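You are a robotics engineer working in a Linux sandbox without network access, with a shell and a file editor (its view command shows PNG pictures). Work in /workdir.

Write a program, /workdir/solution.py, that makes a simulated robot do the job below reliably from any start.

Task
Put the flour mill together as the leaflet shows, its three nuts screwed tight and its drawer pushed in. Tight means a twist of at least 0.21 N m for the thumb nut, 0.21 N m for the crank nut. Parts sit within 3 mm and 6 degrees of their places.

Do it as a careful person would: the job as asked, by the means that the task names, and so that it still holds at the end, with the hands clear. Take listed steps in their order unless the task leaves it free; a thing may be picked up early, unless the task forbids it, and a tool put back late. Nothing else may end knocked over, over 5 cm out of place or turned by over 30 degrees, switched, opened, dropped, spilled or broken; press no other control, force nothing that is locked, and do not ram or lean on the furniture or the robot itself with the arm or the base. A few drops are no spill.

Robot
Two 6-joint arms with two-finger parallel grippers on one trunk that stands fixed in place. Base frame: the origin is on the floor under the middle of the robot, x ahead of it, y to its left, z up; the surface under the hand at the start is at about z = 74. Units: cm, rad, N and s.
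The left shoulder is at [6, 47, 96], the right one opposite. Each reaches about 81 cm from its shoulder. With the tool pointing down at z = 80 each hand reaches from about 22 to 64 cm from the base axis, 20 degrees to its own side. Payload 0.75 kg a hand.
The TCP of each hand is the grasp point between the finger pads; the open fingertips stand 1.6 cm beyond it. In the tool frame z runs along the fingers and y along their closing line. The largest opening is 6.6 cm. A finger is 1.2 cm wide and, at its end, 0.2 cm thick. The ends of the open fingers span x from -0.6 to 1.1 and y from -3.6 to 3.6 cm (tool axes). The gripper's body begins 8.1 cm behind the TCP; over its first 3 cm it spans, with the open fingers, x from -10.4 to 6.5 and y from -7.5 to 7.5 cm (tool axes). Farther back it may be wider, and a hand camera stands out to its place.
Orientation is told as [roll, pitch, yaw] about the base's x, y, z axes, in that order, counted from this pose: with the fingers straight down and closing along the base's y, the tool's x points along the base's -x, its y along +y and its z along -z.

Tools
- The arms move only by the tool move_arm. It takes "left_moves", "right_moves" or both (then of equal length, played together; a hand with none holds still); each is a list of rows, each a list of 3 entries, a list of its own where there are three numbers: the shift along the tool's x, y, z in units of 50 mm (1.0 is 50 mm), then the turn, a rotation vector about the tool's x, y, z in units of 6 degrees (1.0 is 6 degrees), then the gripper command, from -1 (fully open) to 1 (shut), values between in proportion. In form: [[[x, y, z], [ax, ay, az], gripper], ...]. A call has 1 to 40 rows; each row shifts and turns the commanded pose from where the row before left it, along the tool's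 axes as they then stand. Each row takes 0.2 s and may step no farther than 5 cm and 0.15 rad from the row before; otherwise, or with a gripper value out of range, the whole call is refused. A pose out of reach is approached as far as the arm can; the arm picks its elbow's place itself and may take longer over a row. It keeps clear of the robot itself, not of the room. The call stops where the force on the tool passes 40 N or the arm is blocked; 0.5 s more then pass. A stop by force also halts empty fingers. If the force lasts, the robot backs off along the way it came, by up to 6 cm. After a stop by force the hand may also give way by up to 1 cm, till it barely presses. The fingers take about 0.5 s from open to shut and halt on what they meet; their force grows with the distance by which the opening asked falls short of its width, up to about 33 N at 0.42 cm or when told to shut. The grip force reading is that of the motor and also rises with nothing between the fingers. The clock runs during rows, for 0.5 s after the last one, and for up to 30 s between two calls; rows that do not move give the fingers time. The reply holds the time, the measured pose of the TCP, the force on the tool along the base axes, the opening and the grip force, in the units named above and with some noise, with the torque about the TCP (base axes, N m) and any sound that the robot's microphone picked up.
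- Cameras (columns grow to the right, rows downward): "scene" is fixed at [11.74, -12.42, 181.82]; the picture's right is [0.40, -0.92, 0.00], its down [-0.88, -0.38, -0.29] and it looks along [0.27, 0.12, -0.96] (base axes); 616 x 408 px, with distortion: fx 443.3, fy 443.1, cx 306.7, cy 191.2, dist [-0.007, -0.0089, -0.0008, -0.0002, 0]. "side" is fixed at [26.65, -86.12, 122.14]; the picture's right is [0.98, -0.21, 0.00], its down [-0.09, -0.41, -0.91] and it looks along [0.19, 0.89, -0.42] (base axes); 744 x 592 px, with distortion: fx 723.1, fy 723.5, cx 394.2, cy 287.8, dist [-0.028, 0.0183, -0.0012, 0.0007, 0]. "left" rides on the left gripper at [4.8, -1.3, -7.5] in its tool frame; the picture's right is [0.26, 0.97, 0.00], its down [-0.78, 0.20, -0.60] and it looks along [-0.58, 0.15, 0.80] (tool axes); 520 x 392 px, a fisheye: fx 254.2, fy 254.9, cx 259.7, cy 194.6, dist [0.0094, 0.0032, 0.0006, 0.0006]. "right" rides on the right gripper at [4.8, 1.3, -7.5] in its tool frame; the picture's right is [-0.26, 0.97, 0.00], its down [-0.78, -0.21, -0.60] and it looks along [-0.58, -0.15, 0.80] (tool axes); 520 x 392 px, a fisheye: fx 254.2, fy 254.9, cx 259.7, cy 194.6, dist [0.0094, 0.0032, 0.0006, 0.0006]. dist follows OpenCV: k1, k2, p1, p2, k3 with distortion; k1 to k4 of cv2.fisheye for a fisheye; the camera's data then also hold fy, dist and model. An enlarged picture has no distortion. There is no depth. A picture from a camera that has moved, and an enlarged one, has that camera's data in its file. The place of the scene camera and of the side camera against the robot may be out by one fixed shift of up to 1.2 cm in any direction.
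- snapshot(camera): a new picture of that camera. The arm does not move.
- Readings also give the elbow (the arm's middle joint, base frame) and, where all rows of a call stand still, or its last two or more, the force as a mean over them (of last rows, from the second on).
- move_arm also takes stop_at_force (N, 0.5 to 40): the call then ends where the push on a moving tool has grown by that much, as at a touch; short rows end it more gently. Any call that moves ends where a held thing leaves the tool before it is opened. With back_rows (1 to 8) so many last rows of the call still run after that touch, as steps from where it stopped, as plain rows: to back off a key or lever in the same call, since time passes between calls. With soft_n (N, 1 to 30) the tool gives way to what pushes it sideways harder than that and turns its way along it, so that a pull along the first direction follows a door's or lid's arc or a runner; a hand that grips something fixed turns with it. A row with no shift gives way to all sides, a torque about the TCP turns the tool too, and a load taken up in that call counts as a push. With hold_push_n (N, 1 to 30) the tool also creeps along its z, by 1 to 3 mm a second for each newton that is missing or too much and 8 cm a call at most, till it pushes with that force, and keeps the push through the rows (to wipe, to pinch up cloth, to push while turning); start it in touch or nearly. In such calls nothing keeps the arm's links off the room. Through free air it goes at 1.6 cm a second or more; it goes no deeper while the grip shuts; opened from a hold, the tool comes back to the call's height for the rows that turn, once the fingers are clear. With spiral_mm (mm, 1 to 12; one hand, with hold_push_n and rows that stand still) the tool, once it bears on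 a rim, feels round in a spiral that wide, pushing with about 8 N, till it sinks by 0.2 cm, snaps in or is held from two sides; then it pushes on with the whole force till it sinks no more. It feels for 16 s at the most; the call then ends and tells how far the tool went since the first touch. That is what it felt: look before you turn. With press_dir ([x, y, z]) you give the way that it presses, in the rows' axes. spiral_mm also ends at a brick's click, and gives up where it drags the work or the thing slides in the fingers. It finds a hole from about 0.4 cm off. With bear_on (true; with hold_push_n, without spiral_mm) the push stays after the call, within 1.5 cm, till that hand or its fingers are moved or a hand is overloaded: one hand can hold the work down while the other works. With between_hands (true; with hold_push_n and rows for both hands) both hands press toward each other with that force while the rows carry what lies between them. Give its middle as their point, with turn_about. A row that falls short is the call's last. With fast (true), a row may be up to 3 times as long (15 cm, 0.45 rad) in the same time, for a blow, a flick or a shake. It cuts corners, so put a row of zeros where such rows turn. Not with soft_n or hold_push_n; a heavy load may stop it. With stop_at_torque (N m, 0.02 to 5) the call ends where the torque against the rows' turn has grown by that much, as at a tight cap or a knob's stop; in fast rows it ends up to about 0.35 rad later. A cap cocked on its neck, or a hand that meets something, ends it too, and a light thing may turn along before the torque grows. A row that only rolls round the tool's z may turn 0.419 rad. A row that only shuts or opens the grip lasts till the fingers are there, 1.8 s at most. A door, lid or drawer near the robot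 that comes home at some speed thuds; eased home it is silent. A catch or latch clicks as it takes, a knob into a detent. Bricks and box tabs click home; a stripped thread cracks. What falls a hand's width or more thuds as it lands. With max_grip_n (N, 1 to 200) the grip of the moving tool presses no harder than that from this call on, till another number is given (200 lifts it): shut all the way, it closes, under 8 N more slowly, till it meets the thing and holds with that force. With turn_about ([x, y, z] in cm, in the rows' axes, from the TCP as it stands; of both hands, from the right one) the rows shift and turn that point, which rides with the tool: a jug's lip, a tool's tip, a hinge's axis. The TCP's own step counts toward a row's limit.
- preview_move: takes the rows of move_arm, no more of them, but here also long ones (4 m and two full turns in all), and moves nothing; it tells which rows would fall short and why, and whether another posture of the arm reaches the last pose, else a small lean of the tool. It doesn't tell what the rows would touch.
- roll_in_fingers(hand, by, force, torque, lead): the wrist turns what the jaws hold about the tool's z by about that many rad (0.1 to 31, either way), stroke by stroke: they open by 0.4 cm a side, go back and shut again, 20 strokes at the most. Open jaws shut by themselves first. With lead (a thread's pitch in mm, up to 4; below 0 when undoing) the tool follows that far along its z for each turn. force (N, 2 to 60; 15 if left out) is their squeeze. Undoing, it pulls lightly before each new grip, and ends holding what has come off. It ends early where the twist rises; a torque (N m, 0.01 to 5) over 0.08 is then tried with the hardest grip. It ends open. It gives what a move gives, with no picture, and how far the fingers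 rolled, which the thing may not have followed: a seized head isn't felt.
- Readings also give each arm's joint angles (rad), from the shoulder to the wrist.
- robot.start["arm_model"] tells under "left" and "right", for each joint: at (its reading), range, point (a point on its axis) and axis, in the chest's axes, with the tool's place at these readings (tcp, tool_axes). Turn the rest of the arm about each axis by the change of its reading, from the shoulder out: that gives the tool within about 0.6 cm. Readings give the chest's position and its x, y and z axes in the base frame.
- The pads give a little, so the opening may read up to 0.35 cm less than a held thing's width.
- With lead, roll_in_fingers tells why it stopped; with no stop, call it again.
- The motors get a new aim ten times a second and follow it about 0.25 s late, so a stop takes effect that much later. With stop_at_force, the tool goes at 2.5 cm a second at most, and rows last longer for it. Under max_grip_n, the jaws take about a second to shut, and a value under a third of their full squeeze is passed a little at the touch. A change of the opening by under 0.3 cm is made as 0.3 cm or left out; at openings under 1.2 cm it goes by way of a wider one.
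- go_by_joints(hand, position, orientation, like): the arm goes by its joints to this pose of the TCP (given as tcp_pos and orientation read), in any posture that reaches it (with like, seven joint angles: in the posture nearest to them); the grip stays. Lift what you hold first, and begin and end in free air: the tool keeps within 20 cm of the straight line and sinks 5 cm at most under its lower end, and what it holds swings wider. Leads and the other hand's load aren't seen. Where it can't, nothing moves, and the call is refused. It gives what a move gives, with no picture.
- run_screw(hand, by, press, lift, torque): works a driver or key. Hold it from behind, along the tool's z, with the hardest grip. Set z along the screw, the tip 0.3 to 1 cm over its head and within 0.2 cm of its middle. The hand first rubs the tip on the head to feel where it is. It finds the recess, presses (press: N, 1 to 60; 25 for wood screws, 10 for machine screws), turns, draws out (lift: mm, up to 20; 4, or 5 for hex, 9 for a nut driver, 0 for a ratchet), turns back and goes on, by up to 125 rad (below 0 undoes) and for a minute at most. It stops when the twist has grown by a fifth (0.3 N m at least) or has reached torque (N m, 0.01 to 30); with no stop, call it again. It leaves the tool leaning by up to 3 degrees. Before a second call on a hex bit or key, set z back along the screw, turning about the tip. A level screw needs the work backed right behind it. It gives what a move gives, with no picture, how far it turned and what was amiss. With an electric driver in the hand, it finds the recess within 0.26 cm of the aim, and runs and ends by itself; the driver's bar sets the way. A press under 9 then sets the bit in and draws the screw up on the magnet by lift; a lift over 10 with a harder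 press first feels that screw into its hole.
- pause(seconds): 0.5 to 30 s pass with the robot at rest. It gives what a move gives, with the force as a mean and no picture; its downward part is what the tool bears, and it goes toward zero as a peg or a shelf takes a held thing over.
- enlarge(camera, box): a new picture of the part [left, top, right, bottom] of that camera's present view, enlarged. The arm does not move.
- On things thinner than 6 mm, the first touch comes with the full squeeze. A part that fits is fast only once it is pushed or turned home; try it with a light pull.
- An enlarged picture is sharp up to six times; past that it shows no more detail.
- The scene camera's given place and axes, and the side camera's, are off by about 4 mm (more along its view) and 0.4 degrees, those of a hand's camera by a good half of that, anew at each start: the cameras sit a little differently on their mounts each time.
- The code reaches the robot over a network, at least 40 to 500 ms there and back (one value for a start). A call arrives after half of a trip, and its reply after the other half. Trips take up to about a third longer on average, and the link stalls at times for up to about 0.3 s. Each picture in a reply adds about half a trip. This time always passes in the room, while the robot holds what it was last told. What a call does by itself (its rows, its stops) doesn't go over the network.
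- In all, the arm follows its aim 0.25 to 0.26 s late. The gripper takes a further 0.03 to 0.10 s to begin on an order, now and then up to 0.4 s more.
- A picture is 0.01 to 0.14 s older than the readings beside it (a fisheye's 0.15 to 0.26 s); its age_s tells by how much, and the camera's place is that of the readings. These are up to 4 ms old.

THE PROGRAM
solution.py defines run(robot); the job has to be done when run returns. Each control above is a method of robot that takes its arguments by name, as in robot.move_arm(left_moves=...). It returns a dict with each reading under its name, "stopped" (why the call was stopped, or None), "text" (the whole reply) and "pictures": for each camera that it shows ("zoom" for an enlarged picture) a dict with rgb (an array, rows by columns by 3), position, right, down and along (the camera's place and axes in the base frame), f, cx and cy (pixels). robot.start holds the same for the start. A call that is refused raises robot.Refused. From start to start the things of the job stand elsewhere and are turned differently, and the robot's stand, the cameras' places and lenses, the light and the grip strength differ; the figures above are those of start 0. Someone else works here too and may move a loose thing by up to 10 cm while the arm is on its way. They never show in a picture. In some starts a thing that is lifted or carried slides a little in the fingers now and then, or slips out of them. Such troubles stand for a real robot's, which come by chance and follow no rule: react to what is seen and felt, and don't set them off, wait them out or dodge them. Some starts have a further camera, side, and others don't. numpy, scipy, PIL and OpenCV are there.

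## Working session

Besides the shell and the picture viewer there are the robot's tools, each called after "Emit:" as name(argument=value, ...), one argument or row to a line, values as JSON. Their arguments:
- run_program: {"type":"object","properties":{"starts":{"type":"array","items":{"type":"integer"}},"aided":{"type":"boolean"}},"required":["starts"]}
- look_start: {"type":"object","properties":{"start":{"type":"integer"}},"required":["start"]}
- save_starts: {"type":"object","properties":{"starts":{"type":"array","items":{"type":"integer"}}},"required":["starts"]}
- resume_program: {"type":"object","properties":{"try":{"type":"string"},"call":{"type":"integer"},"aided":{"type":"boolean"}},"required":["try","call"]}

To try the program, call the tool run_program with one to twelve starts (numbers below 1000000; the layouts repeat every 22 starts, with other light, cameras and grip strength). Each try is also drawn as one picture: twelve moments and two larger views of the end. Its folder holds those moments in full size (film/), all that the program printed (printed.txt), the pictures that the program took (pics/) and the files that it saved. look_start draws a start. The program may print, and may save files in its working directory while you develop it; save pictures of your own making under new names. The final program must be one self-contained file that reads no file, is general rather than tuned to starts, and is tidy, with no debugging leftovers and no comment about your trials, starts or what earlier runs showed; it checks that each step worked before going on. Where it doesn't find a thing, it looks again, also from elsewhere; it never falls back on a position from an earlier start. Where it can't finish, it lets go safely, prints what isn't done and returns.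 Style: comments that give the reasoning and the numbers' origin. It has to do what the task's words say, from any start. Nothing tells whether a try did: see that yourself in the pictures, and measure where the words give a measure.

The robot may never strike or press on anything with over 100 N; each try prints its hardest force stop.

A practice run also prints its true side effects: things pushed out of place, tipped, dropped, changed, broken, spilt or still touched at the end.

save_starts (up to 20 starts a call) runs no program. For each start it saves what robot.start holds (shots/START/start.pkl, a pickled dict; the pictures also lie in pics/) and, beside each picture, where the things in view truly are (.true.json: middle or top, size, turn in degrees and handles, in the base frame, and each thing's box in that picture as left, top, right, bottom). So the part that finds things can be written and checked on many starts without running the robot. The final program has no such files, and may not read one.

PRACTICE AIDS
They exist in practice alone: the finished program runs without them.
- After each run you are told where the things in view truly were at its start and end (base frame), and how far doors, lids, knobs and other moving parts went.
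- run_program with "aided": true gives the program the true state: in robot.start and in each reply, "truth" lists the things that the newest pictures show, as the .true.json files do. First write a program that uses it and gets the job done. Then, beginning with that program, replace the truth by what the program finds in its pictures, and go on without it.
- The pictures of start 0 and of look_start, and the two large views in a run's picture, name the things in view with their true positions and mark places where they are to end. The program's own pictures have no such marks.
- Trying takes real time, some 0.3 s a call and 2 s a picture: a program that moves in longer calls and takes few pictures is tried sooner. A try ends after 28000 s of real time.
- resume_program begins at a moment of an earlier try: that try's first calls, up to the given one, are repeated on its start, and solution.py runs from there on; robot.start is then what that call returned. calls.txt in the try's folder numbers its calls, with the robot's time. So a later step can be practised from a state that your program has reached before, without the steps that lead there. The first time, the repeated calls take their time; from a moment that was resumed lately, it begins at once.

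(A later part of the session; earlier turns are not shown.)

View /tmp/m0.png

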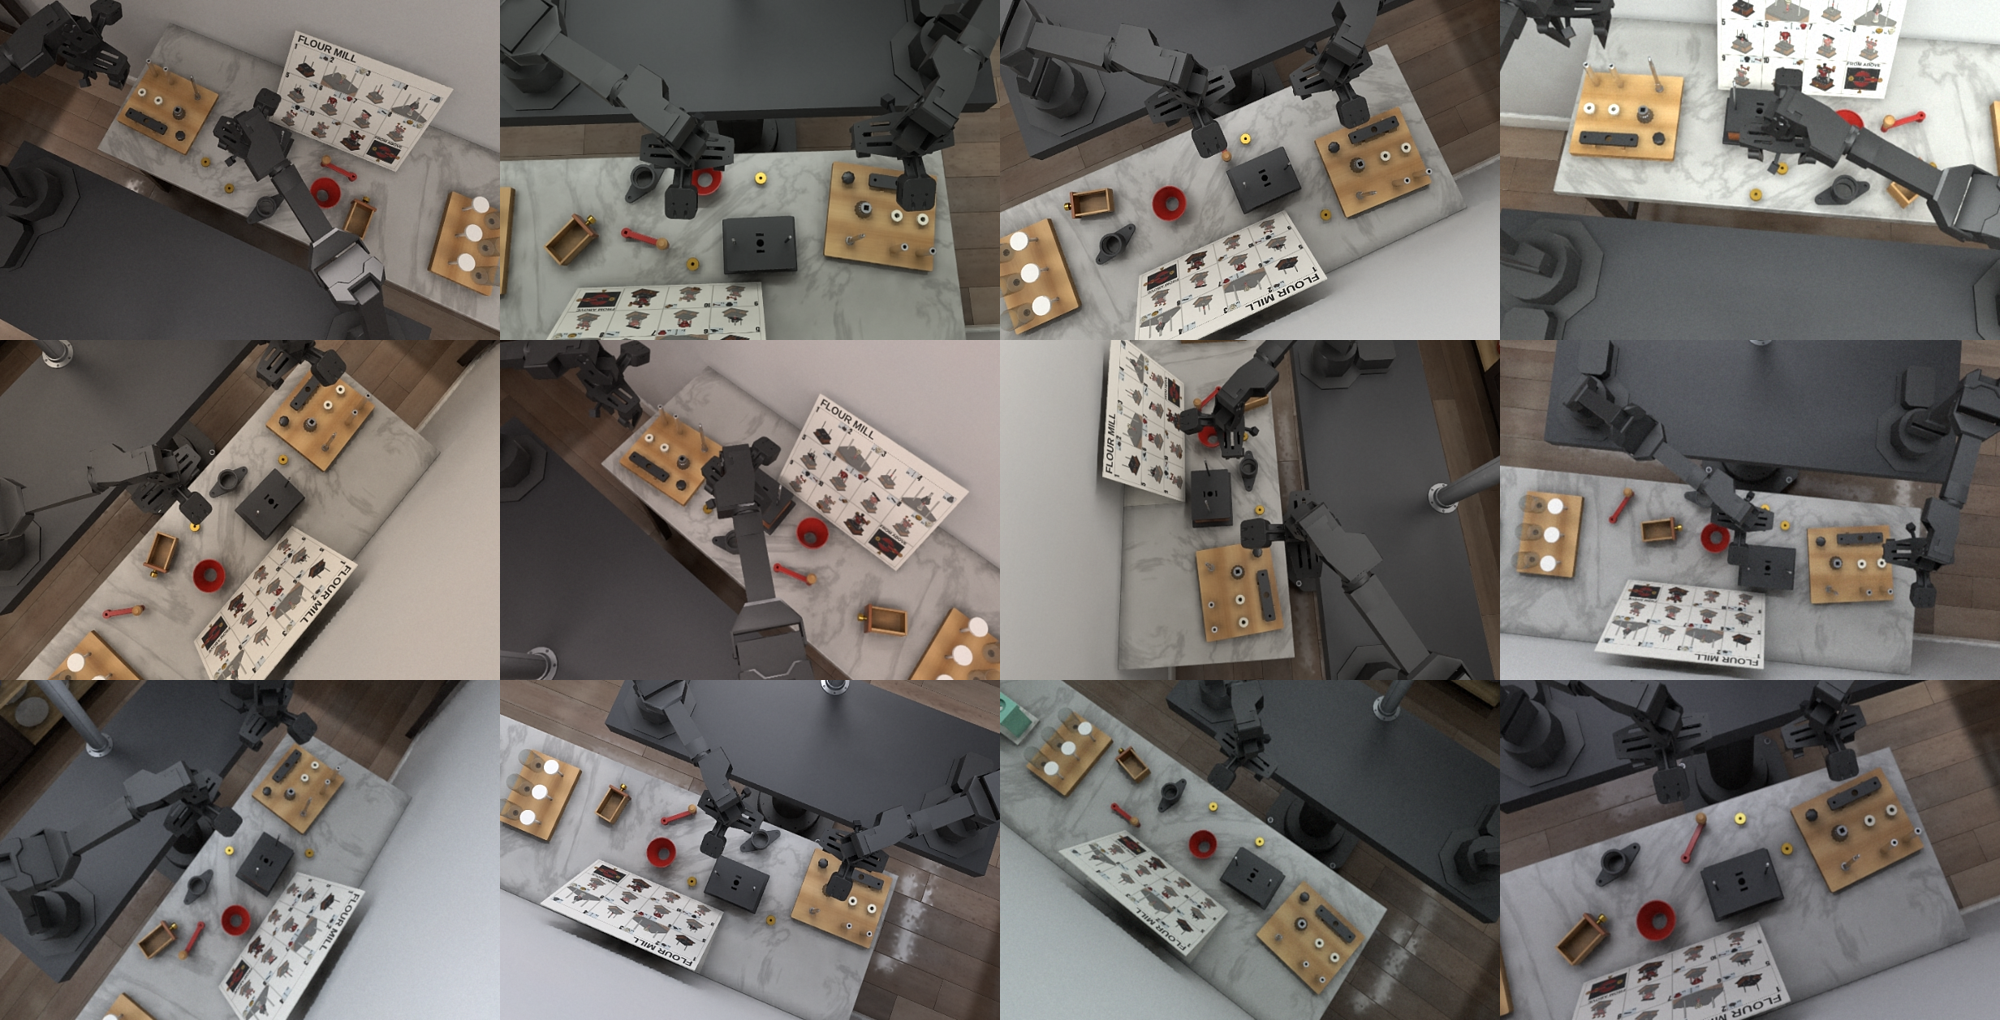

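View /tmp/m1.png

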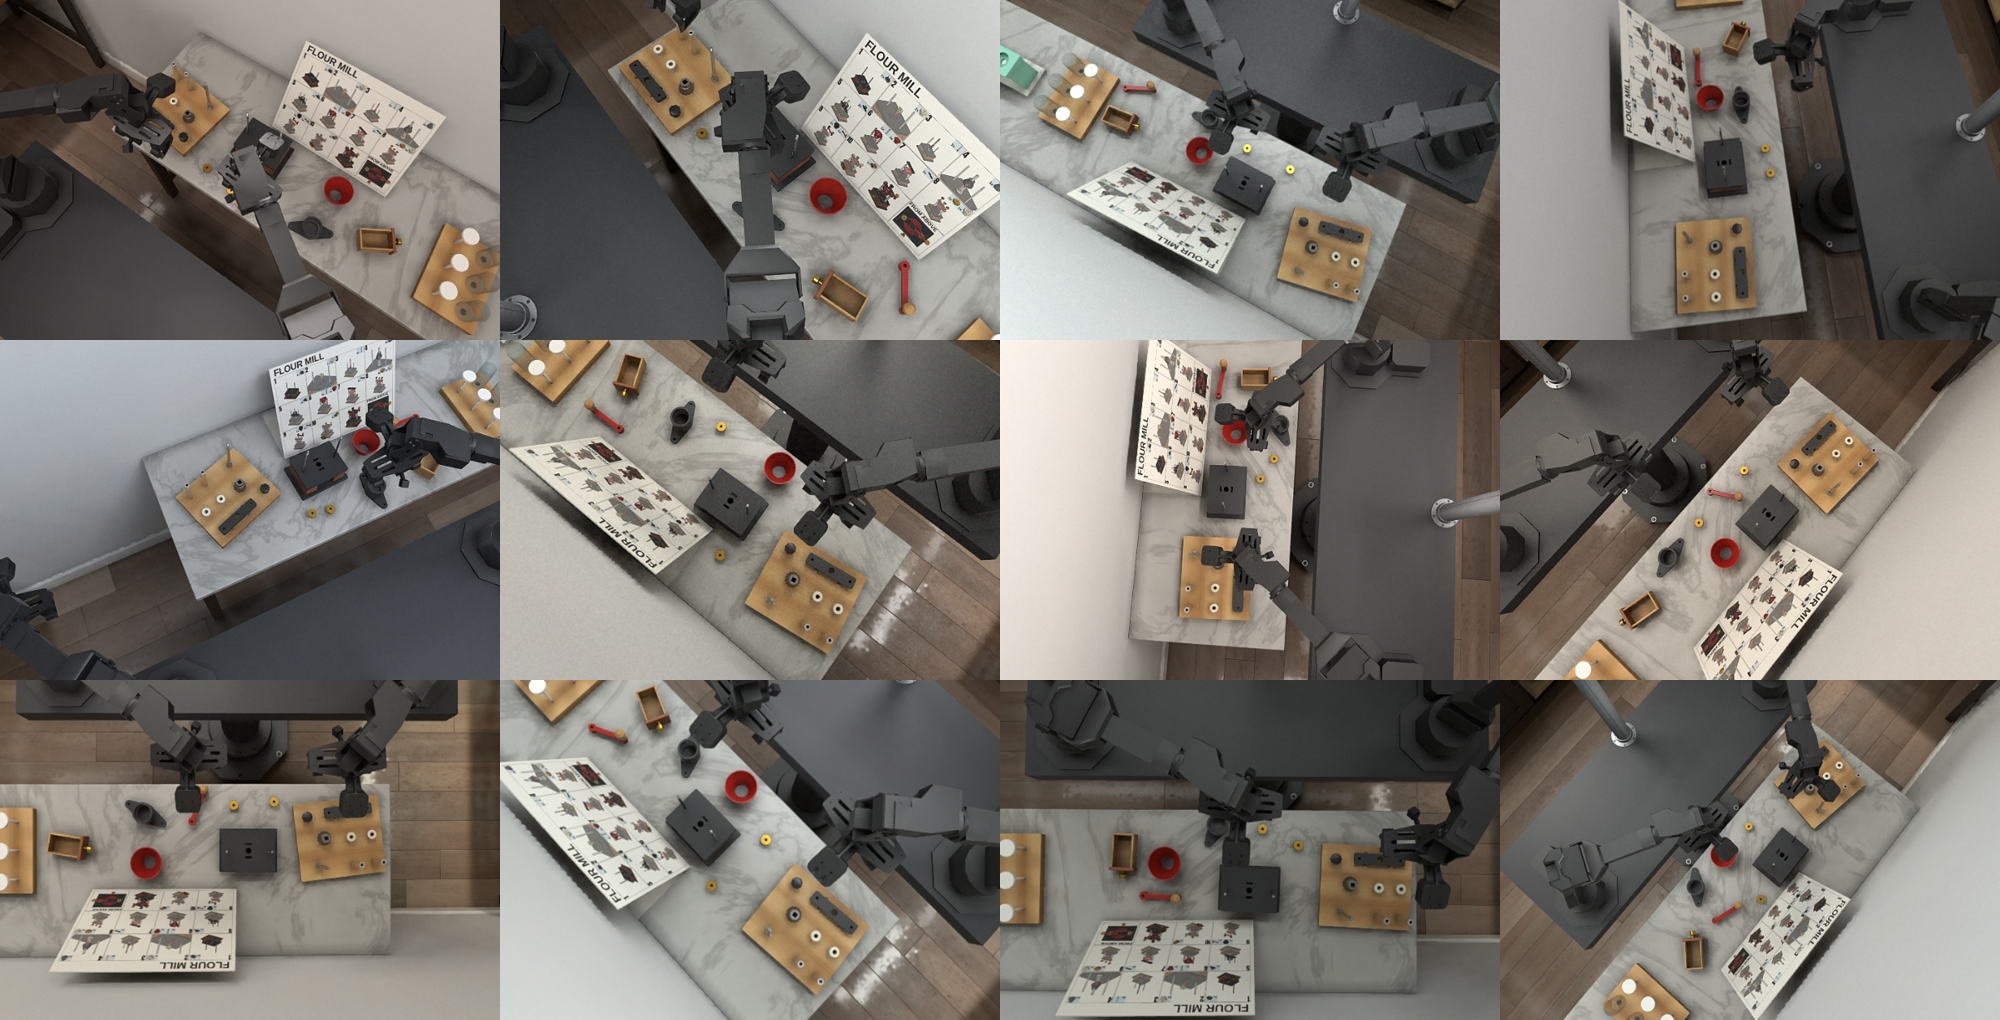

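```bash
cd /workdir; cat > solution.py <<'EOF'
import numpy as np, pickle
from PIL import Image
def run(robot):
    print([a for a in dir(robot) if not a.startswith('_')])
    print(robot.start.keys())
    print(robot.start.get('truth'))
    n=0
    for cam, boxes in (('side', [[540,130,744,340],[470,240,690,440],[540,340,720,520],[280,160,470,300],[340,240,480,380],[220,300,350,410],[330,360,510,560]]),
                       ('scene',[[340,30,460,120],[440,60,560,150],[320,100,440,190],[420,120,540,210]])):
        for b in boxes:
            r = robot.enlarge(camera=cam, box=b)
            p = r['pictures']['zoom']
            print(r['text'], {k:(v if k!='rgb' else v.shape) for k,v in p.items()})
            Image.fromarray(p['rgb']).save(f'z{n}.png'); n+=1
EOF
```

```text
(no output)
```

Emit:
run_program(
  starts=[0],
  aided=true,
)

```text
start 0: the program ran to its end; ended at 3 s after 11 calls; force stops 0; side effects: none; picture: runs/003_start0/film.png
truly, at the start (base frame, cm): flour mill base middle [46.5, -2.0, 83.5], turned -92.0 degrees; flour drawer middle [38.0, -36.5, 76.2], turned 87.0 degrees; bushing middle [46.3, 39.1, 76.9], turned -93.0 degrees; bushing middle [46.0, 33.1, 76.9], turned -93.0 degrees; spindle middle [52.5, 22.8, 82.1], turned -93.0 degrees; cone burr middle [45.1, 25.7, 77.6], turned -93.0 degrees; burr housing middle [29.4, -10.7, 76.3], turned -30.0 degrees; hopper middle [39.7, -24.7, 76.6], turned -153.0 degrees; spacer middle [53.8, 38.8, 80.4], turned -93.0 degrees; spacer middle [53.5, 32.8, 80.4], turned -93.0 degrees; bridge bar middle [38.5, 33.5, 77.2], turned -93.0 degrees; crank middle [48.8, -26.3, 76.9], turned 87.0 degrees; thumb nut middle [34.8, 11.6, 74.7], turned 65.0 degrees; thumb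 nut middle [30.4, 1.7, 74.7], turned -32.0 degrees; crank nut middle [38.4, 21.5, 77.3], turned 87.0 degrees; mill parts board middle [45.9, 30.1, 76.0], turned -93.0 degrees
truly, at the end (base frame, cm): flour mill base middle [46.5, -2.0, 83.5], turned -92.0 degrees; flour drawer middle [38.0, -36.5, 76.2], turned 87.0 degrees; bushing middle [46.3, 39.1, 76.9], turned -93.0 degrees; bushing middle [46.0, 33.1, 76.9], turned -93.0 degrees; spindle middle [52.5, 22.8, 82.1], turned -93.0 degrees; cone burr middle [45.1, 25.7, 77.6], turned -93.0 degrees; burr housing middle [29.4, -10.7, 76.3], turned -30.0 degrees; hopper middle [39.7, -24.7, 76.6], turned -153.0 degrees; spacer middle [53.8, 38.8, 80.4], turned -93.0 degrees; spacer middle [53.5, 32.8, 80.4], turned -93.0 degrees; bridge bar middle [38.5, 33.5, 77.2], turned -93.0 degrees; crank middle [48.8, -26.3, 76.9], turned 87.0 degrees; thumb nut middle [34.8, 11.6, 74.7], turned 65.0 degrees; thumb nut middle [30.4, 1.7, 74.7], turned -32.0 degrees; crank nut middle [38.4, 21.5, 77.3], turned 87.0 degrees; mill parts board middle [45.9, 30.1, 76.0], turned -93.0 degrees
47.9, 'cx': -397.5, 'cy': -169.7, 'age_s': 0.079, 'rgb': (590, 744, 3)}
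3.91 times; it has an f, cx and cy of its own {'position': array([ 26.65, -86.12, 122.14]), 'right': array([ 0.9769, -0.2135,  0.    ]), 'down': array([-0.0888, -0.4064, -0.9094]), 'along': array([ 0.1942,  0.8884, -0.416 ]), 'f': 2827.8, 'cx': 447.3, 'cy': 521.0, 'age_s': 0.101, 'rgb': (590, 744, 3)}
4.21 times; it has an f, cx and cy of its own {'position': array([ 26.65, -86.12, 122.14]), 'right': array([ 0.9769, -0.2135,  0.    ]), 'down': array([-0.0888, -0.4064, -0.9094]), 'along': array([ 0.1942,  0.8884, -0.416 ]), 'f': 3046.3, 'cx': 305.2, 'cy': 201.2, 'age_s': 0.096, 'rgb': (590, 744, 3)}
5.35 times; it has an f, cx and cy of its own {'position': array([ 26.65, -86.12, 122.14]), 'right': array([ 0.9769, -0.2135,  0.    ]), 'down': array([-0.0888, -0.4064, -0.9094]), 'along': array([ 0.1942,  0.8884, -0.416 ]), 'f': 3866.2, 'cx': 957.4, 'cy': -65.4, 'age_s': 0.081, 'rgb': (590, 744, 3)}
2.93 times; it has an f, cx and cy of its own {'position': array([ 26.65, -86.12, 122.14]), 'right': array([ 0.9769, -0.2135,  0.    ]), 'down': array([-0.0888, -0.4064, -0.9094]), 'along': array([ 0.1942,  0.8884, -0.416 ]), 'f': 2119.0, 'cx': 296.1, 'cy': -211.8, 'age_s': 0.067, 'rgb': (590, 744, 3)}
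4.55 times; it has an f, cx and cy of its own {'position': array([ 11.74, -12.42, 181.82]), 'right': array([ 0.4008, -0.9161,  0.    ]), 'down': array([-0.8768, -0.3836, -0.2899]), 'along': array([ 0.2656,  0.1162, -0.9571]), 'f': 2016.9, 'cx': -117.4, 'cy': 734.6, 'age_s': 0.084, 'rgb': (411, 616, 3)}
4.54 times; it has an f, cx and cy of its own {'position': array([ 11.74, -12.42, 181.82]), 'right': array([ 0.4008, -0.9161,  0.    ]), 'down': array([-0.8768, -0.3836, -0.2899]), 'along': array([ 0.2656,  0.1162, -0.9571]), 'f': 2013.1, 'cx': -572.7, 'cy': 597.9, 'age_s': 0.084, 'rgb': (411, 616, 3)}
4.56 times; it has an f, cx and cy of its own {'position': array([ 11.74, -12.42, 181.82]), 'right': array([ 0.4008, -0.9161,  0.    ]), 'down': array([-0.8768, -0.3836, -0.2899]), 'along': array([ 0.2656,  0.1162, -0.9571]), 'f': 2020.8, 'cx': -26.4, 'cy': 416.1, 'age_s': 0.083, 'rgb': (411, 616, 3)}
4.55 times; it has an f, cx and cy of its own {'position': array([ 11.74, -12.42, 181.82]), 'right': array([ 0.4008, -0.9161,  0.    ]), 'down': array([-0.8768, -0.3836, -0.2899]), 'along': array([ 0.2656,  0.1162, -0.9571]), 'f': 2016.9, 'cx': -482.3, 'cy': 324.3, 'age_s': 0.082, 'rgb': (411, 616, 3)}
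```

```bash
cd /workdir; ls -R runs/003_start0; head -c 5000 runs/003_start0/printed.txt; cat runs/003_start0/calls.txt; cd runs/003_start0; python3 -c "
from PIL import Image
W=Image.new('RGB',(1488,1180))
for j,n in enumerate([0,1,2,3]): W.paste(Image.open(f'z{n}.png'),((j%2)*744,(j//2)*590))
W.save('/tmp/a.png')
W=Image.new('RGB',(1232*3//2,822*3//2))
for j,n in enumerate([7,8,9,10]): W.paste(Image.open(f'z{n}.png').resize((924,616),Image.LANCZOS),((j%2)*924,(j//2)*616))
W.save('/tmp/b.png')
W=Image.new('RGB',(1488,1180))
for j,n in enumerate([4,5,6]): W.paste(Image.open(f'z{n}.png'),((j%2)*744,(j//2)*590))
W.save('/tmp/c.png')
"
```

```text
runs/003_start0:
calls.txt
film
film.png
pics
printed.txt
solution.py
z0.png
z1.png
z10.png
z2.png
z3.png
z4.png
z5.png
z6.png
z7.png
z8.png
z9.png

runs/003_start0/film:
00_0s.png
01_0s.png
02_0s.png
03_0s.png
04_0s.png
05_0s.png
06_3s.png
07_3s.png
08_3s.png
09_3s.png
10_3s.png
11_3s.png

runs/003_start0/pics:
000_left.json
000_left.png
000_right.json
000_right.png
000_scene.json
000_scene.png
000_side.json
000_side.png
001_zoom.json
001_zoom.png
002_zoom.json
002_zoom.png
003_zoom.json
003_zoom.png
004_zoom.json
004_zoom.png
005_zoom.json
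005_zoom.png
006_zoom.json
006_zoom.png
007_zoom.json
007_zoom.png
008_zoom.json
008_zoom.png
009_zoom.json
009_zoom.png
010_zoom.json
010_zoom.png
011_zoom.json
011_zoom.png
['Refused', 'start']
dict_keys(['stopped', 'text', 'clock', 'left_tcp_pos', 'left_orientation', 'left_ft_force', 'left_moment', 'left_finger_gap', 'left_grip_force', 'left_joint angles', 'left_elbow', 'right_tcp_pos', 'right_orientation', 'right_ft_force', 'right_moment', 'right_finger_gap', 'right_grip_force', 'right_joint angles', 'right_elbow', 'chest position', 'chest axes', 'truth', 'pictures', 'arm_model'])
[{'name': 'flour mill base', 'centre': [46.5, -2.0, 83.5], 'size': [17.0, 12.4, 19.0], 'yaw': -92.0, 'tilt': 0, 'foot_top_z': [74.0, 93.0]}, {'name': 'flour drawer', 'centre': [38.0, -36.5, 76.2], 'size': [6.8, 12.1, 4.4], 'yaw': 87.0, 'tilt': 0, 'foot_top_z': [74.0, 78.4]}, {'name': 'bushing', 'centre': [46.3, 39.1, 76.9], 'size': [2.6, 2.6, 1.9], 'yaw': -93.0, 'tilt': 0, 'foot_top_z': [76.0, 77.9]}, {'name': 'bushing', 'centre': [46.0, 33.1, 76.9], 'size': [2.6, 2.6, 1.9], 'yaw': -93.0, 'tilt': 0, 'foot_top_z': [76.0, 77.9]}, {'name': 'spindle', 'centre': [52.5, 22.8, 82.1], 'size': [2.0, 2.0, 15.5], 'yaw': -93.0, 'tilt': 0, 'foot_top_z': [74.4, 89.9]}, {'name': 'cone burr', 'centre': [45.1, 25.7, 77.6], 'size': [4.1, 4.1, 3.2], 'yaw': -93.0, 'tilt': 0, 'foot_top_z': [76.0, 79.2]}, {'name': 'burr housing', 'centre': [29.4, -10.7, 76.3], 'size': [13.6, 5.8, 4.6], 'yaw': -30.0, 'tilt': 0, 'foot_top_z': [74.0, 78.6]}, {'name': 'hopper', 'centre': [39.7, -24.7, 76.6], 'size': [8.8, 8.8, 5.3], 'yaw': -153.0, 'tilt': 0, 'foot_top_z': [74.0, 79.3]}, {'name': 'spacer', 'centre': [53.8, 38.8, 80.4], 'size': [1.6, 1.6, 8.8], 'yaw': -93.0, 'tilt': 0, 'foot_top_z': [76.0, 84.8]}, {'name': 'spacer', 'centre':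 [53.5, 32.8, 80.4], 'size': [1.6, 1.6, 8.8], 'yaw': -93.0, 'tilt': 0, 'foot_top_z': [76.0, 84.8]}, {'name': 'bridge bar', 'centre': [38.5, 33.5, 77.2], 'size': [13.8, 3.0, 1.0], 'yaw': -93.0, 'tilt': 0, 'foot_top_z': [76.7, 77.7]}, {'name': 'crank', 'centre': [48.8, -26.3, 76.9], 'size': [11.9, 2.6, 5.8], 'yaw': 87.0, 'tilt': 0, 'foot_top_z': [74.0, 79.8]}, {'name': 'thumb nut', 'centre': [34.8, 11.6, 74.7], 'size': [2.8, 2.8, 1.5], 'yaw': 65.0, 'tilt': 0, 'foot_top_z': [74.0, 75.5]}, {'name': 'thumb nut', 'centre': [30.4, 1.7, 74.7], 'size': [2.8, 2.8, 1.5], 'yaw': -32.0, 'tilt': 0, 'foot_top_z': [74.0, 75.5]}, {'name': 'crank nut', 'centre': [38.4, 21.5, 77.3], 'size': [2.9, 2.9, 2.7], 'yaw': 87.0, 'tilt': 0, 'foot_top_z': [76.0, 78.7]}, {'name': 'mill parts board', 'centre': [45.9, 30.1, 76.0], 'size': [25.0, 22.0, 4.0], 'yaw': -93.0, 'tilt': 0, 'foot_top_z': [74.0, 78.0]}]
2.80 times; it has an f, cx and cy of its own {'position': array([ 26.65, -86.12, 122.14]), 'right': array([ 0.9769, -0.2135,  0.    ]), 'down': array([-0.0888, -0.4064, -0.9094]), 'along': array([ 0.1942,  0.8884, -0.416 ]), 'f': 2022.2, 'cx': -323.6, 'cy': 442.6, 'age_s': 0.101, 'rgb': (590, 744, 3)}
2.94 times; it has an f, cx and cy of its own {'position': array([ 26.65, -86.12, 122.14]), 'right': array([ 0.9769, -0.2135,  0.    ]), 'down': array([-0.0888, -0.4064, -0.9094]), 'along': array([ 0.1942,  0.8884, -0.416 ]), 'f': 2124.5, 'cx': -176.1, 'cy': 140.3, 'age_s': 0.067, 'rgb': (590, 744, 3)}
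3.25 times; it has an f, cx and cy of its own {'position': array([ 26.65, -86.12, 122.14]), 'right': array([ 0.9769, -0.2135,  0.    ]), 'down': array([-0.0888, -0.4064, -0.9094]), 'along': array([ 0.1942,  0.8884, -0.416 ]), 'f': 2347.9, 'cx': -397.5, 'cy': -169.7, 'age_s': 0.079, 'rgb': (590, 744, 3)}
3.91 times; it has an f, cx and cy of its own {'position': array([ 26.65, -86.12, 122.14]), 'right': array([ 0.9769, -0.2135,  0.    ]), 'down': array([-0.0888, -0.4064, -0.9094]), 'along': array([ 0.1942,  0.8884, -0.416 ]), 'f': 2827.8, 'cx': 447.3, 'cy': 521.0, 'age_s': 0.101, 'rgb': (590, 744, 3)}
4.21 times; it has an f, cx and cy of its own {'position': array([ 26.65, -86.12, 122.14]), 'right': array([ 0.9769, -0.2135,  0.    ]), 'down': array([-0.0888, -0.4064, -0.9094]), 'along': array([ 0.1942,  0.8884, -0.416 ]), 'f': 3046.3, 'cx': 305.2, 'cy': 201.2, 'age_s': 0.096, 'rgb': (590, 744, 3)}
5.35 times; it has an f, cx and cy of its own {'position': array([ 26.65, -86.12, 122.14]), 'right': array([ 0.9769, -0.2135,  0.    ]), 'down': array([-0.0888, -0.4064, -0.9094]), 'along': array([ 0.1942,  0.8884, -0.416 ]), 'f': 3866.2, 'cx': 957.4, 'cy': -65.4, 'age_s': 0.081, 'rgb': (590, 744, 3)}
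2.93 times; it has an f, cx and cy of its own {'position': array([ 26.65, -86.12, 122.14]), 'right': array([ 0.9769, -0.2135,  0.    ]), 'down': array([-0.0888, -0.4064, -0.9094]), 'along': array([ 0.1942,  0.8884, -0.416 ]), 'f': 2119.0, 'cx': 296.1, 'cy': -211.8, 'age_s': 0.067, 'rgb': (590, 744, 3)}
4.55 times; it has an f, cx and cy of its own {'position': array([ 11.74, -12.42, 181.82]), 'right': array([ 0.4008, -0.9161,  0.    ]), 'down': array([-0.8768, -0.3836, -0.2899]), 'along': array([ 0.2656,  0.1162, -0.9571]), 'f': 2016.9, 'cx': -117.4, 'cy': 734.6, 'age_s': 0.084, 'rgb': (411, 616, 3)}
4.54 times; it has an f, cx and cy of its own1 0.1 s enlarge
2 0.3 s enlarge
3 0.6 s enlarge
4 0.9 s enlarge
5 1.2 s enlarge
6 1.6 s enlarge
7 1.9 s enlarge
8 2.2 s enlarge
9 2.4 s enlarge
10 2.6 s enlarge
11 2.8 s enlarge
```

View /tmp/a.png

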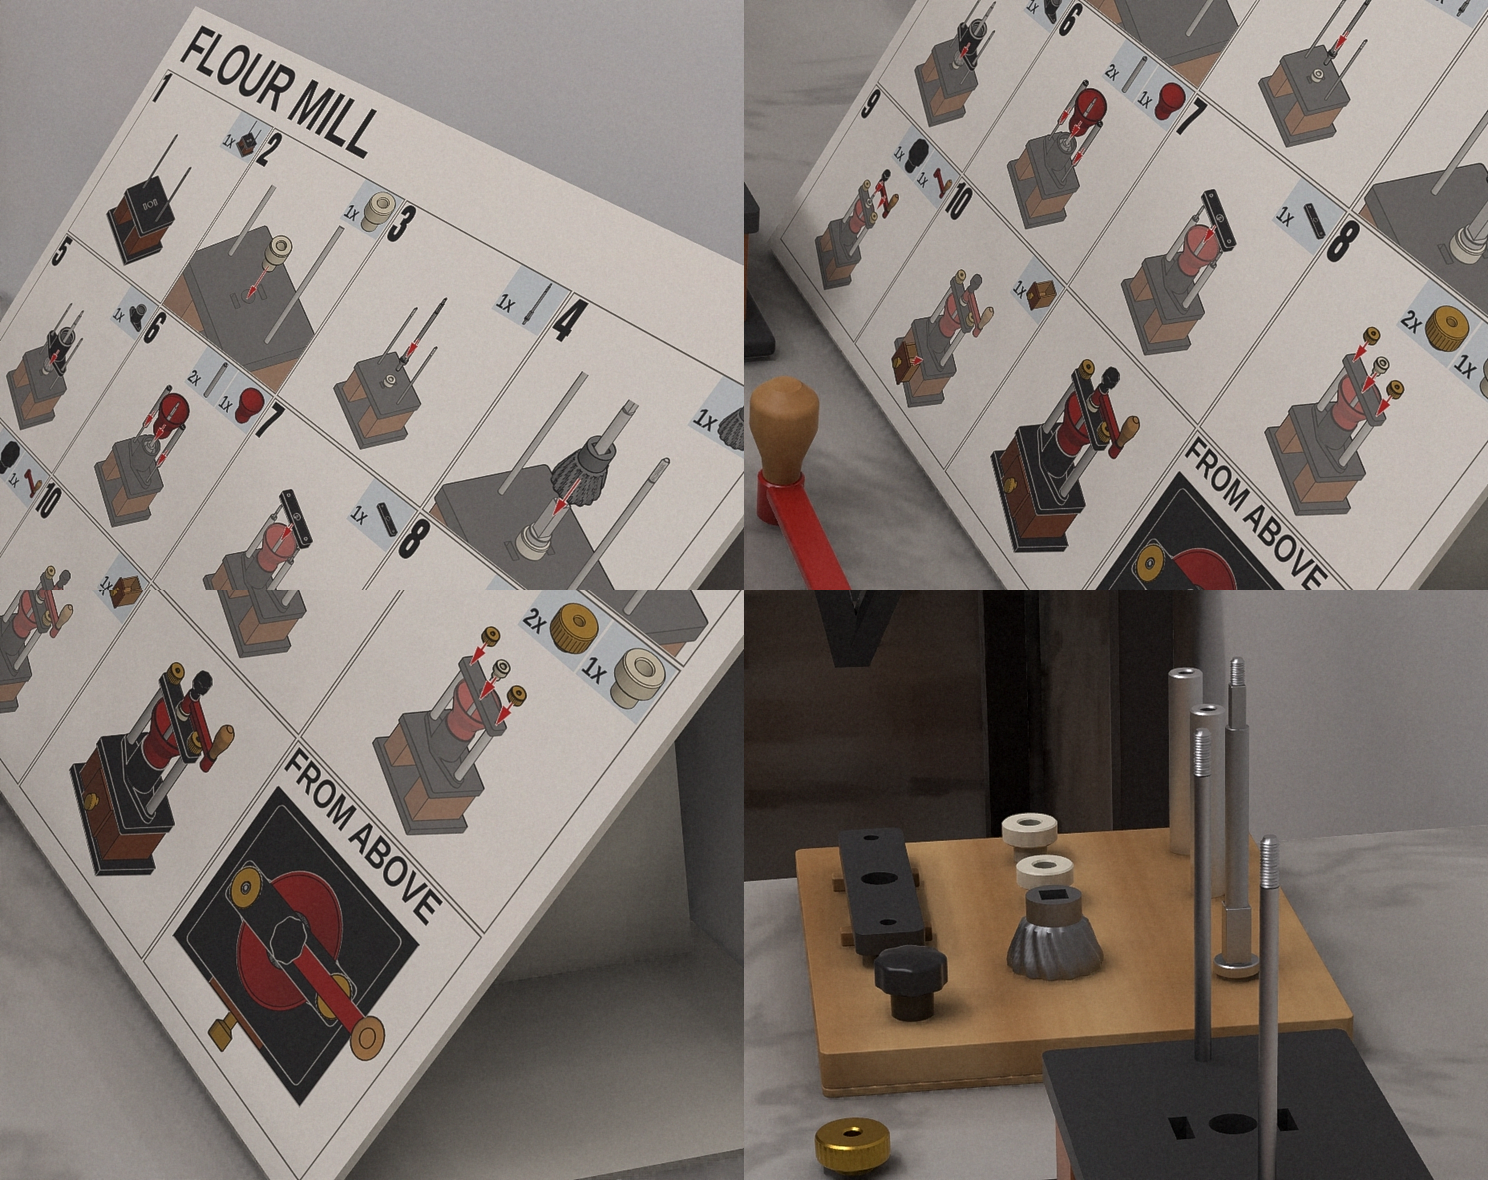

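View /tmp/b.png

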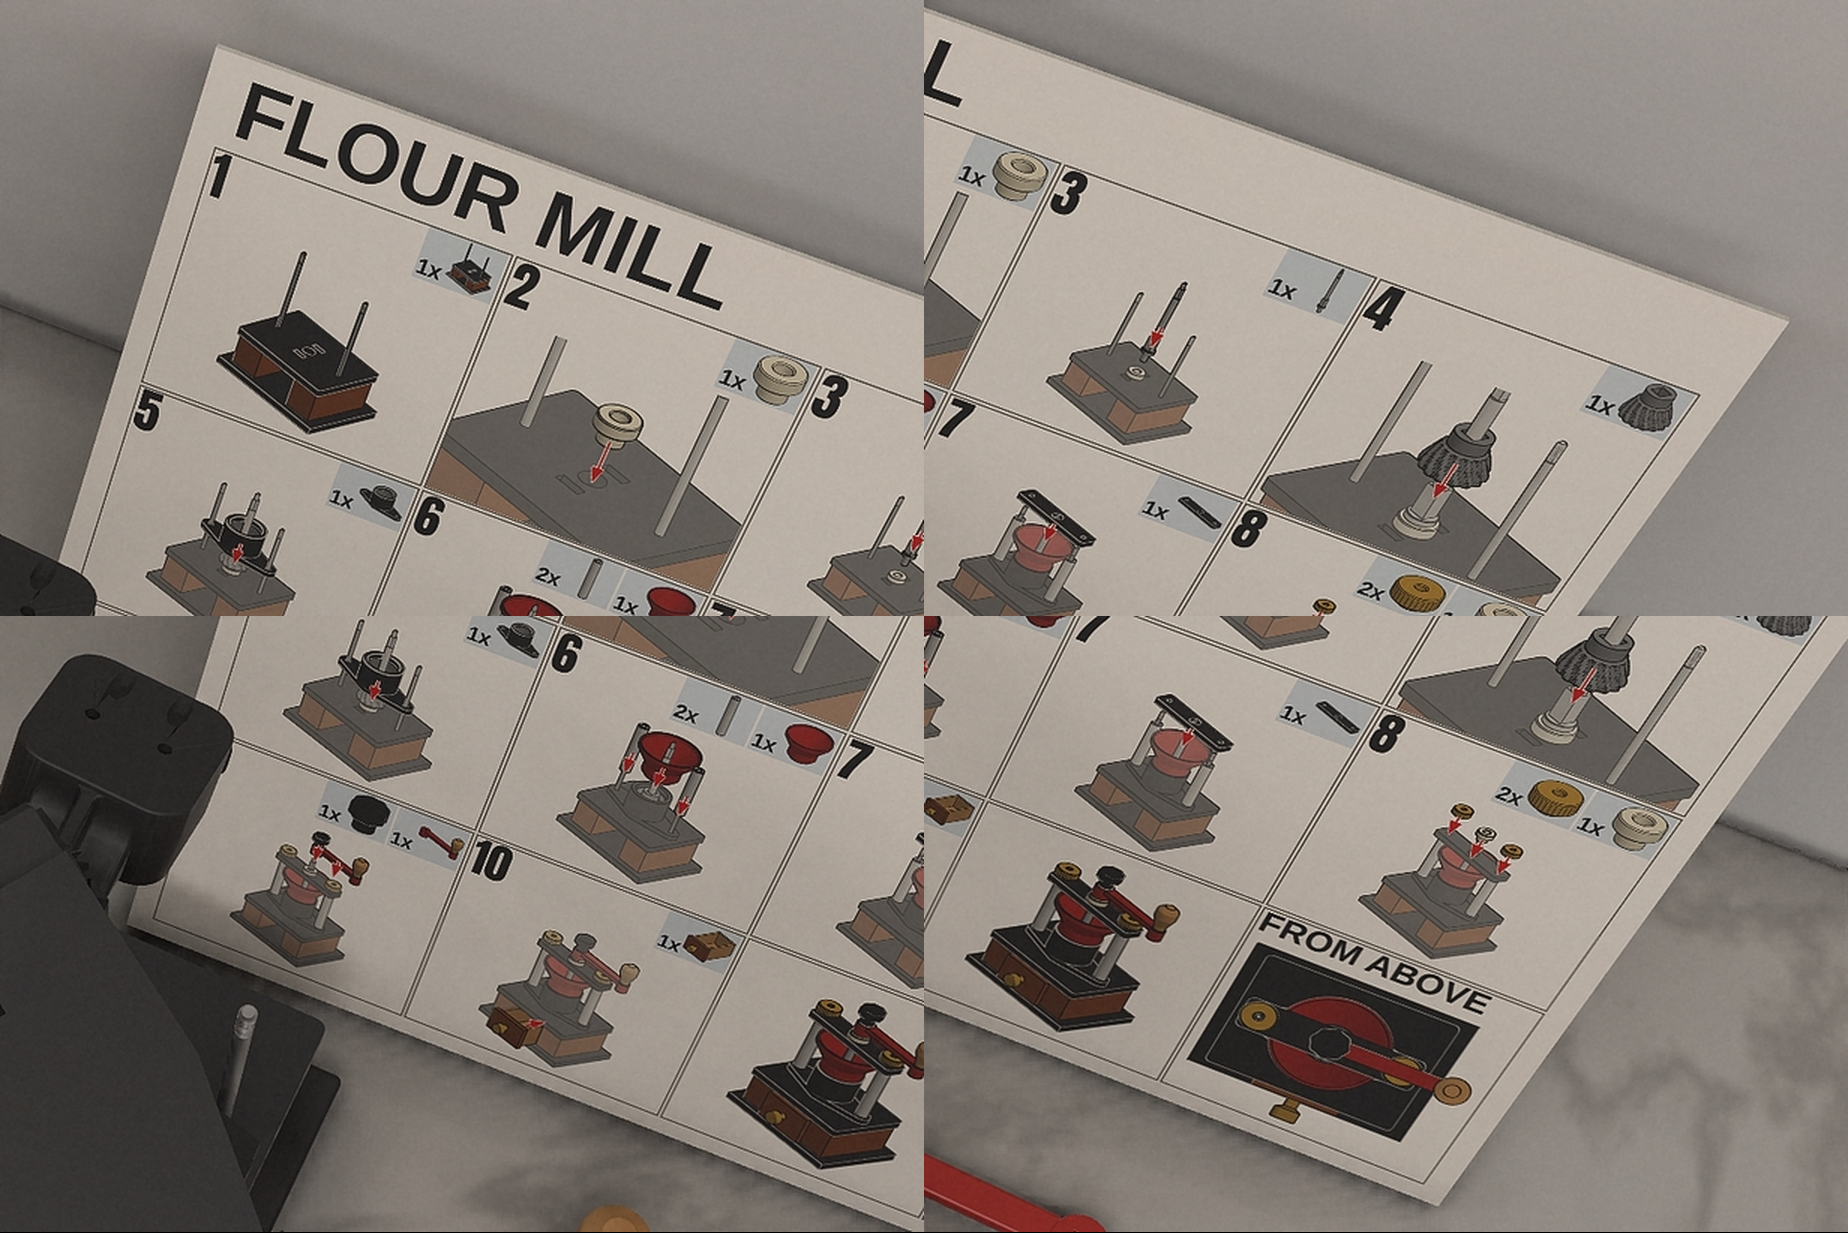

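View /tmp/c.png

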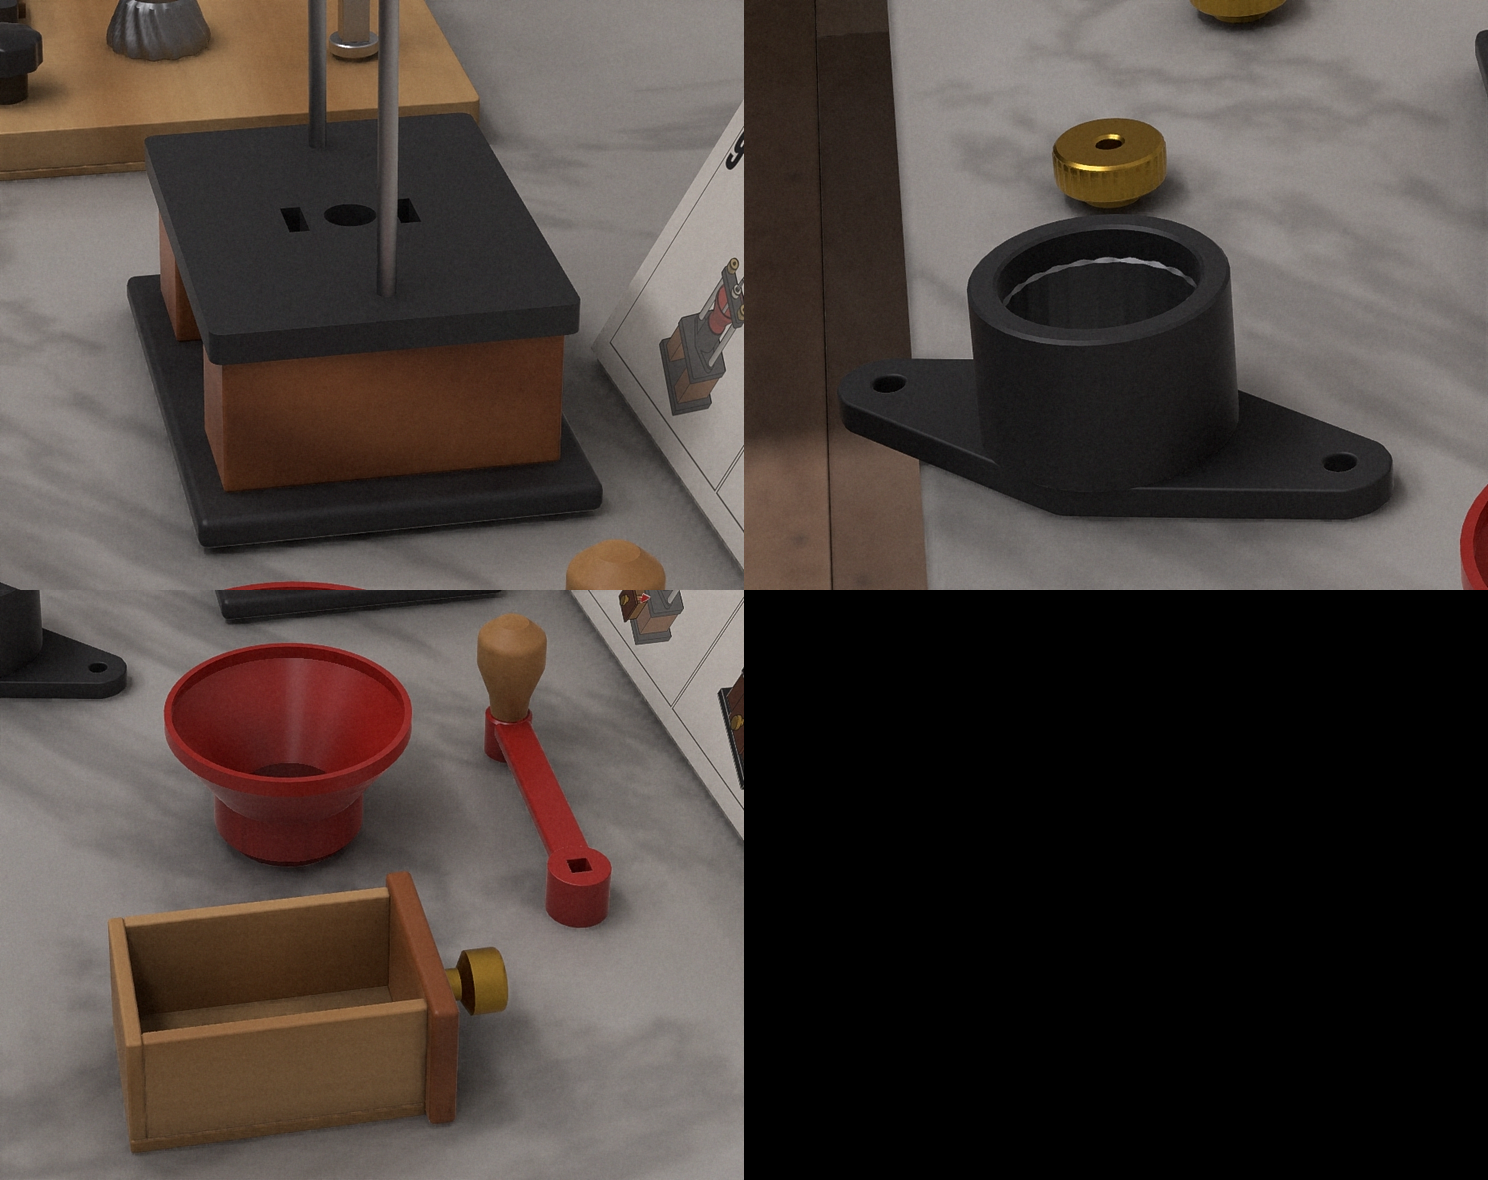

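```bash
cd /workdir; cat > solution.py <<'EOF'
import numpy as np, pickle, time, os, sys
from PIL import Image
def run(robot):
    print(os.getcwd(), os.cpu_count(), os.listdir('.'), os.path.exists('/workdir/shots'))
    def show(r, t0):
        print('dt %.2f'%(time.time()-t0), {k:v for k,v in r.items() if k not in('pictures','text','truth') and not k.startswith('left')}, type(r['pictures']), list(r['pictures']))
    t=time.time(); r=robot.move_arm(right_moves=[[[0,0,0],[0,0,0],-1]]); show(r,t); print(r['text'])
    t=time.time(); r=robot.move_arm(right_moves=[[[0,-0.5,0],[0,0,0],-1]]*4); show(r,t); print(r['text'])
    t=time.time(); r=robot.move_arm(right_moves=[[[0,0,0],[0,0,0],-1]]); show(r,t)
    t=time.time(); r=robot.pause(seconds=1); show(r,t); print(r['text'])
    for i in range(6):
        t=time.time(); r=robot.move_arm(right_moves=[[[0,0.02,0],[0,0,0],-1]]); show(r,t)
    t=time.time(); r=robot.snapshot(camera='right'); show(r,t); print(r['text'])
    t=time.time(); r=robot.enlarge(camera='right', box=[200,100,330,198]); show(r,t); print(r['text'],{k:v for k,v in r['pictures']['zoom'].items() if k!='rgb'})
    t=time.time(); r=robot.enlarge(camera='right', box=[60,0,460,300]); show(r,t); print(r['text'],{k:v for k,v in r['pictures']['zoom'].items() if k!='rgb'})
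    t=time.time(); r=robot.preview_move(right_moves=[[[-10,0,0],[0,0,0],-1]]); print(r)
    t=time.time(); r=robot.go_by_joints(hand='right', position=[40,-30,100], orientation=[0,0,0]); show(r,t); print(r['text'])
    t=time.time(); r=robot.move_arm(right_moves=[[[0,0,0],[0,0,0],1]]); show(r,t)
    t=time.time(); r=robot.enlarge(camera='right', box=[200,100,330,198]); show(r,t); print(r['text'],{k:v for k,v in r['pictures']['zoom'].items() if k!='rgb'})
EOF
```

```text
(no output)
```

Emit:
run_program(
  starts=[0],
)

```text
start 0: the program ran to its end; ended at 12 s after 17 calls; force stops 0; side effects: none; picture: runs/004_start0/film.png
truly, at the start (base frame, cm): flour mill base middle [46.5, -2.0, 83.5], turned -92.0 degrees; flour drawer middle [38.0, -36.5, 76.2], turned 87.0 degrees; bushing middle [46.3, 39.1, 76.9], turned -93.0 degrees; bushing middle [46.0, 33.1, 76.9], turned -93.0 degrees; spindle middle [52.5, 22.8, 82.1], turned -93.0 degrees; cone burr middle [45.1, 25.7, 77.6], turned -93.0 degrees; burr housing middle [29.4, -10.7, 76.3], turned -30.0 degrees; hopper middle [39.7, -24.7, 76.6], turned -153.0 degrees; spacer middle [53.8, 38.8, 80.4], turned -93.0 degrees; spacer middle [53.5, 32.8, 80.4], turned -93.0 degrees; bridge bar middle [38.5, 33.5, 77.2], turned -93.0 degrees; crank middle [48.8, -26.3, 76.9], turned 87.0 degrees; thumb nut middle [34.8, 11.6, 74.7], turned 65.0 degrees; thumb nut middle [30.4, 1.7, 74.7], turned -32.0 degrees; crank nut middle [38.4, 21.5, 77.3], turned 87.0 degrees; mill parts board middle [45.9, 30.1, 76.0], turned -93.0 degrees
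truly, at the end (base frame, cm): flour mill base middle [46.5, -2.0, 83.5], turned -92.0 degrees; flour drawer middle [38.0, -36.5, 76.2], turned 87.0 degrees; bushing middle [46.3, 39.1, 76.9], turned -93.0 degrees; bushing middle [46.0, 33.1, 76.9], turned -93.0 degrees; spindle middle [52.5, 22.8, 82.1], turned -93.0 degrees; cone burr middle [45.1, 25.7, 77.6], turned -93.0 degrees; burr housing middle [29.4, -10.7, 76.3], turned -30.0 degrees; hopper middle [39.7, -24.7, 76.6], turned -153.0 degrees; spacer middle [53.8, 38.8, 80.4], turned -93.0 degrees; spacer middle [53.5, 32.8, 80.4], turned -93.0 degrees; bridge bar middle [38.5, 33.5, 77.2], turned -93.0 degrees; crank middle [48.8, -26.3, 76.9], turned 87.0 degrees; thumb nut middle [34.8, 11.6, 74.7], turned 65.0 degrees; thumb nut middle [30.4, 1.7, 74.7], turned -32.0 degrees; crank nut middle [38.4, 21.5, 77.3], turned 87.0 degrees; flour mill leaflet middle [64.9, -21.7, 87.3], turned -89.0 degrees
 0.181}
{'stopped': None, 'text': 'right hand would fall short: row 1 (row 1: the arm is stretched; short by 36.3 cm and 0.0 rad; no clear posture reaches the last pose from here)', 'right hand would fall short': 'row 1 (row 1: the arm is stretched; short by 36.3 cm and 0.0 rad; no clear posture reaches the last pose from here)', 'pictures': {}}
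dt 1.35 {'stopped': None, 'clock': 10.4, 'right_tcp_pos': [40.07, -29.97, 99.02], 'right_orientation': [-0.014, 0.023, -0.002], 'right_ft_force': [8.1, 4.7, 0.5], 'right_moment': [-0.06, 0.16, -0.02], 'right_finger_gap': 6.6, 'right_grip_force': 0.1, 'right_joint angles': [0.464, 0.112, 0.0, 1.665, -0.002, 1.391, 0.466], 'right_elbow': [14.3, -42.8, 125.11], 'chest position': [0.01, -0.01, 96.0], 'chest axes': [[1.0, 0.0, 0.0], [0.0, 1.0, 0.0], [0.0, 0.0, 1.0]]} <class 'dict'> []
clock: 10.4
left_tcp_pos: [35.43, 31.8, 109.64]
left_orientation: [0.009, 0.012, 0.0]
left_ft_force: [-0.7, 0.0, -1.4]
left_moment: [-0.08, -0.07, 0.03]
left_finger_gap: 6.6
left_grip_force: 0.2
left_joint angles: [0.478, -0.079, 0.0, 1.541, -0.002, 1.695, 0.476]
left_elbow: [9.21, 45.4, 126.39]
right_tcp_pos: [40.07, -29.97, 99.02]
right_orientation: [-0.014, 0.023, -0.002]
right_ft_force: [8.1, 4.7, 0.5]
right_moment: [-0.06, 0.16, -0.02]
right_finger_gap: 6.6
right_grip_force: 0.1
right_joint angles: [0.464, 0.112, 0.0, 1.665, -0.002, 1.391, 0.466]
right_elbow: [14.3, -42.8, 125.11]
chest position: [0.01, -0.01, 96.0]
chest axes: [[1.0, 0.0, 0.0], [0.0, 1.0, 0.0], [0.0, 0.0, 1.0]]
dt 0.98 {'stopped': None, 'clock': 11.6, 'right_tcp_pos': [40.04, -29.98, 99.0], 'right_orientation': [-0.014, 0.023, -0.002], 'right_ft_force': [5.9, 3.3, -0.9], 'right_mean force': [6.52, 3.2, 0.08], 'right_moment': [0.05, 0.02, -0.01], 'right_finger_gap': 0.0, 'right_grip_force': 23.8, 'right_joint angles': [0.464, 0.112, 0.0, 1.667, -0.002, 1.391, 0.466], 'right_elbow': [14.3, -42.9, 125.19], "right joints allow a turn about the tool's z of": [2.443, -3.491], 'chest position': [0.01, -0.01, 96.0], 'chest axes': [[1.0, 0.0, 0.0], [0.0, 1.0, 0.0], [0.0, 0.0, 1.0]]} <class 'dict'> []
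dt 0.84 {'stopped': None, '3.73 times; it has an f, cx and cy of its own': ''} <class 'dict'> ['zoom']
3.73 times; it has an f, cx and cy of its own {'position': array([ 35.57, -28.56, 106.55]), 'right': array([ 0.2581,  0.9659, -0.0195]), 'down': array([ 0.7889, -0.1991,  0.5814]), 'along': array([ 0.5577, -0.1654, -0.8133]), 'f': 948.4, 'cx': 237.7, 'cy': 442.6, 'age_s': 0.17}
```

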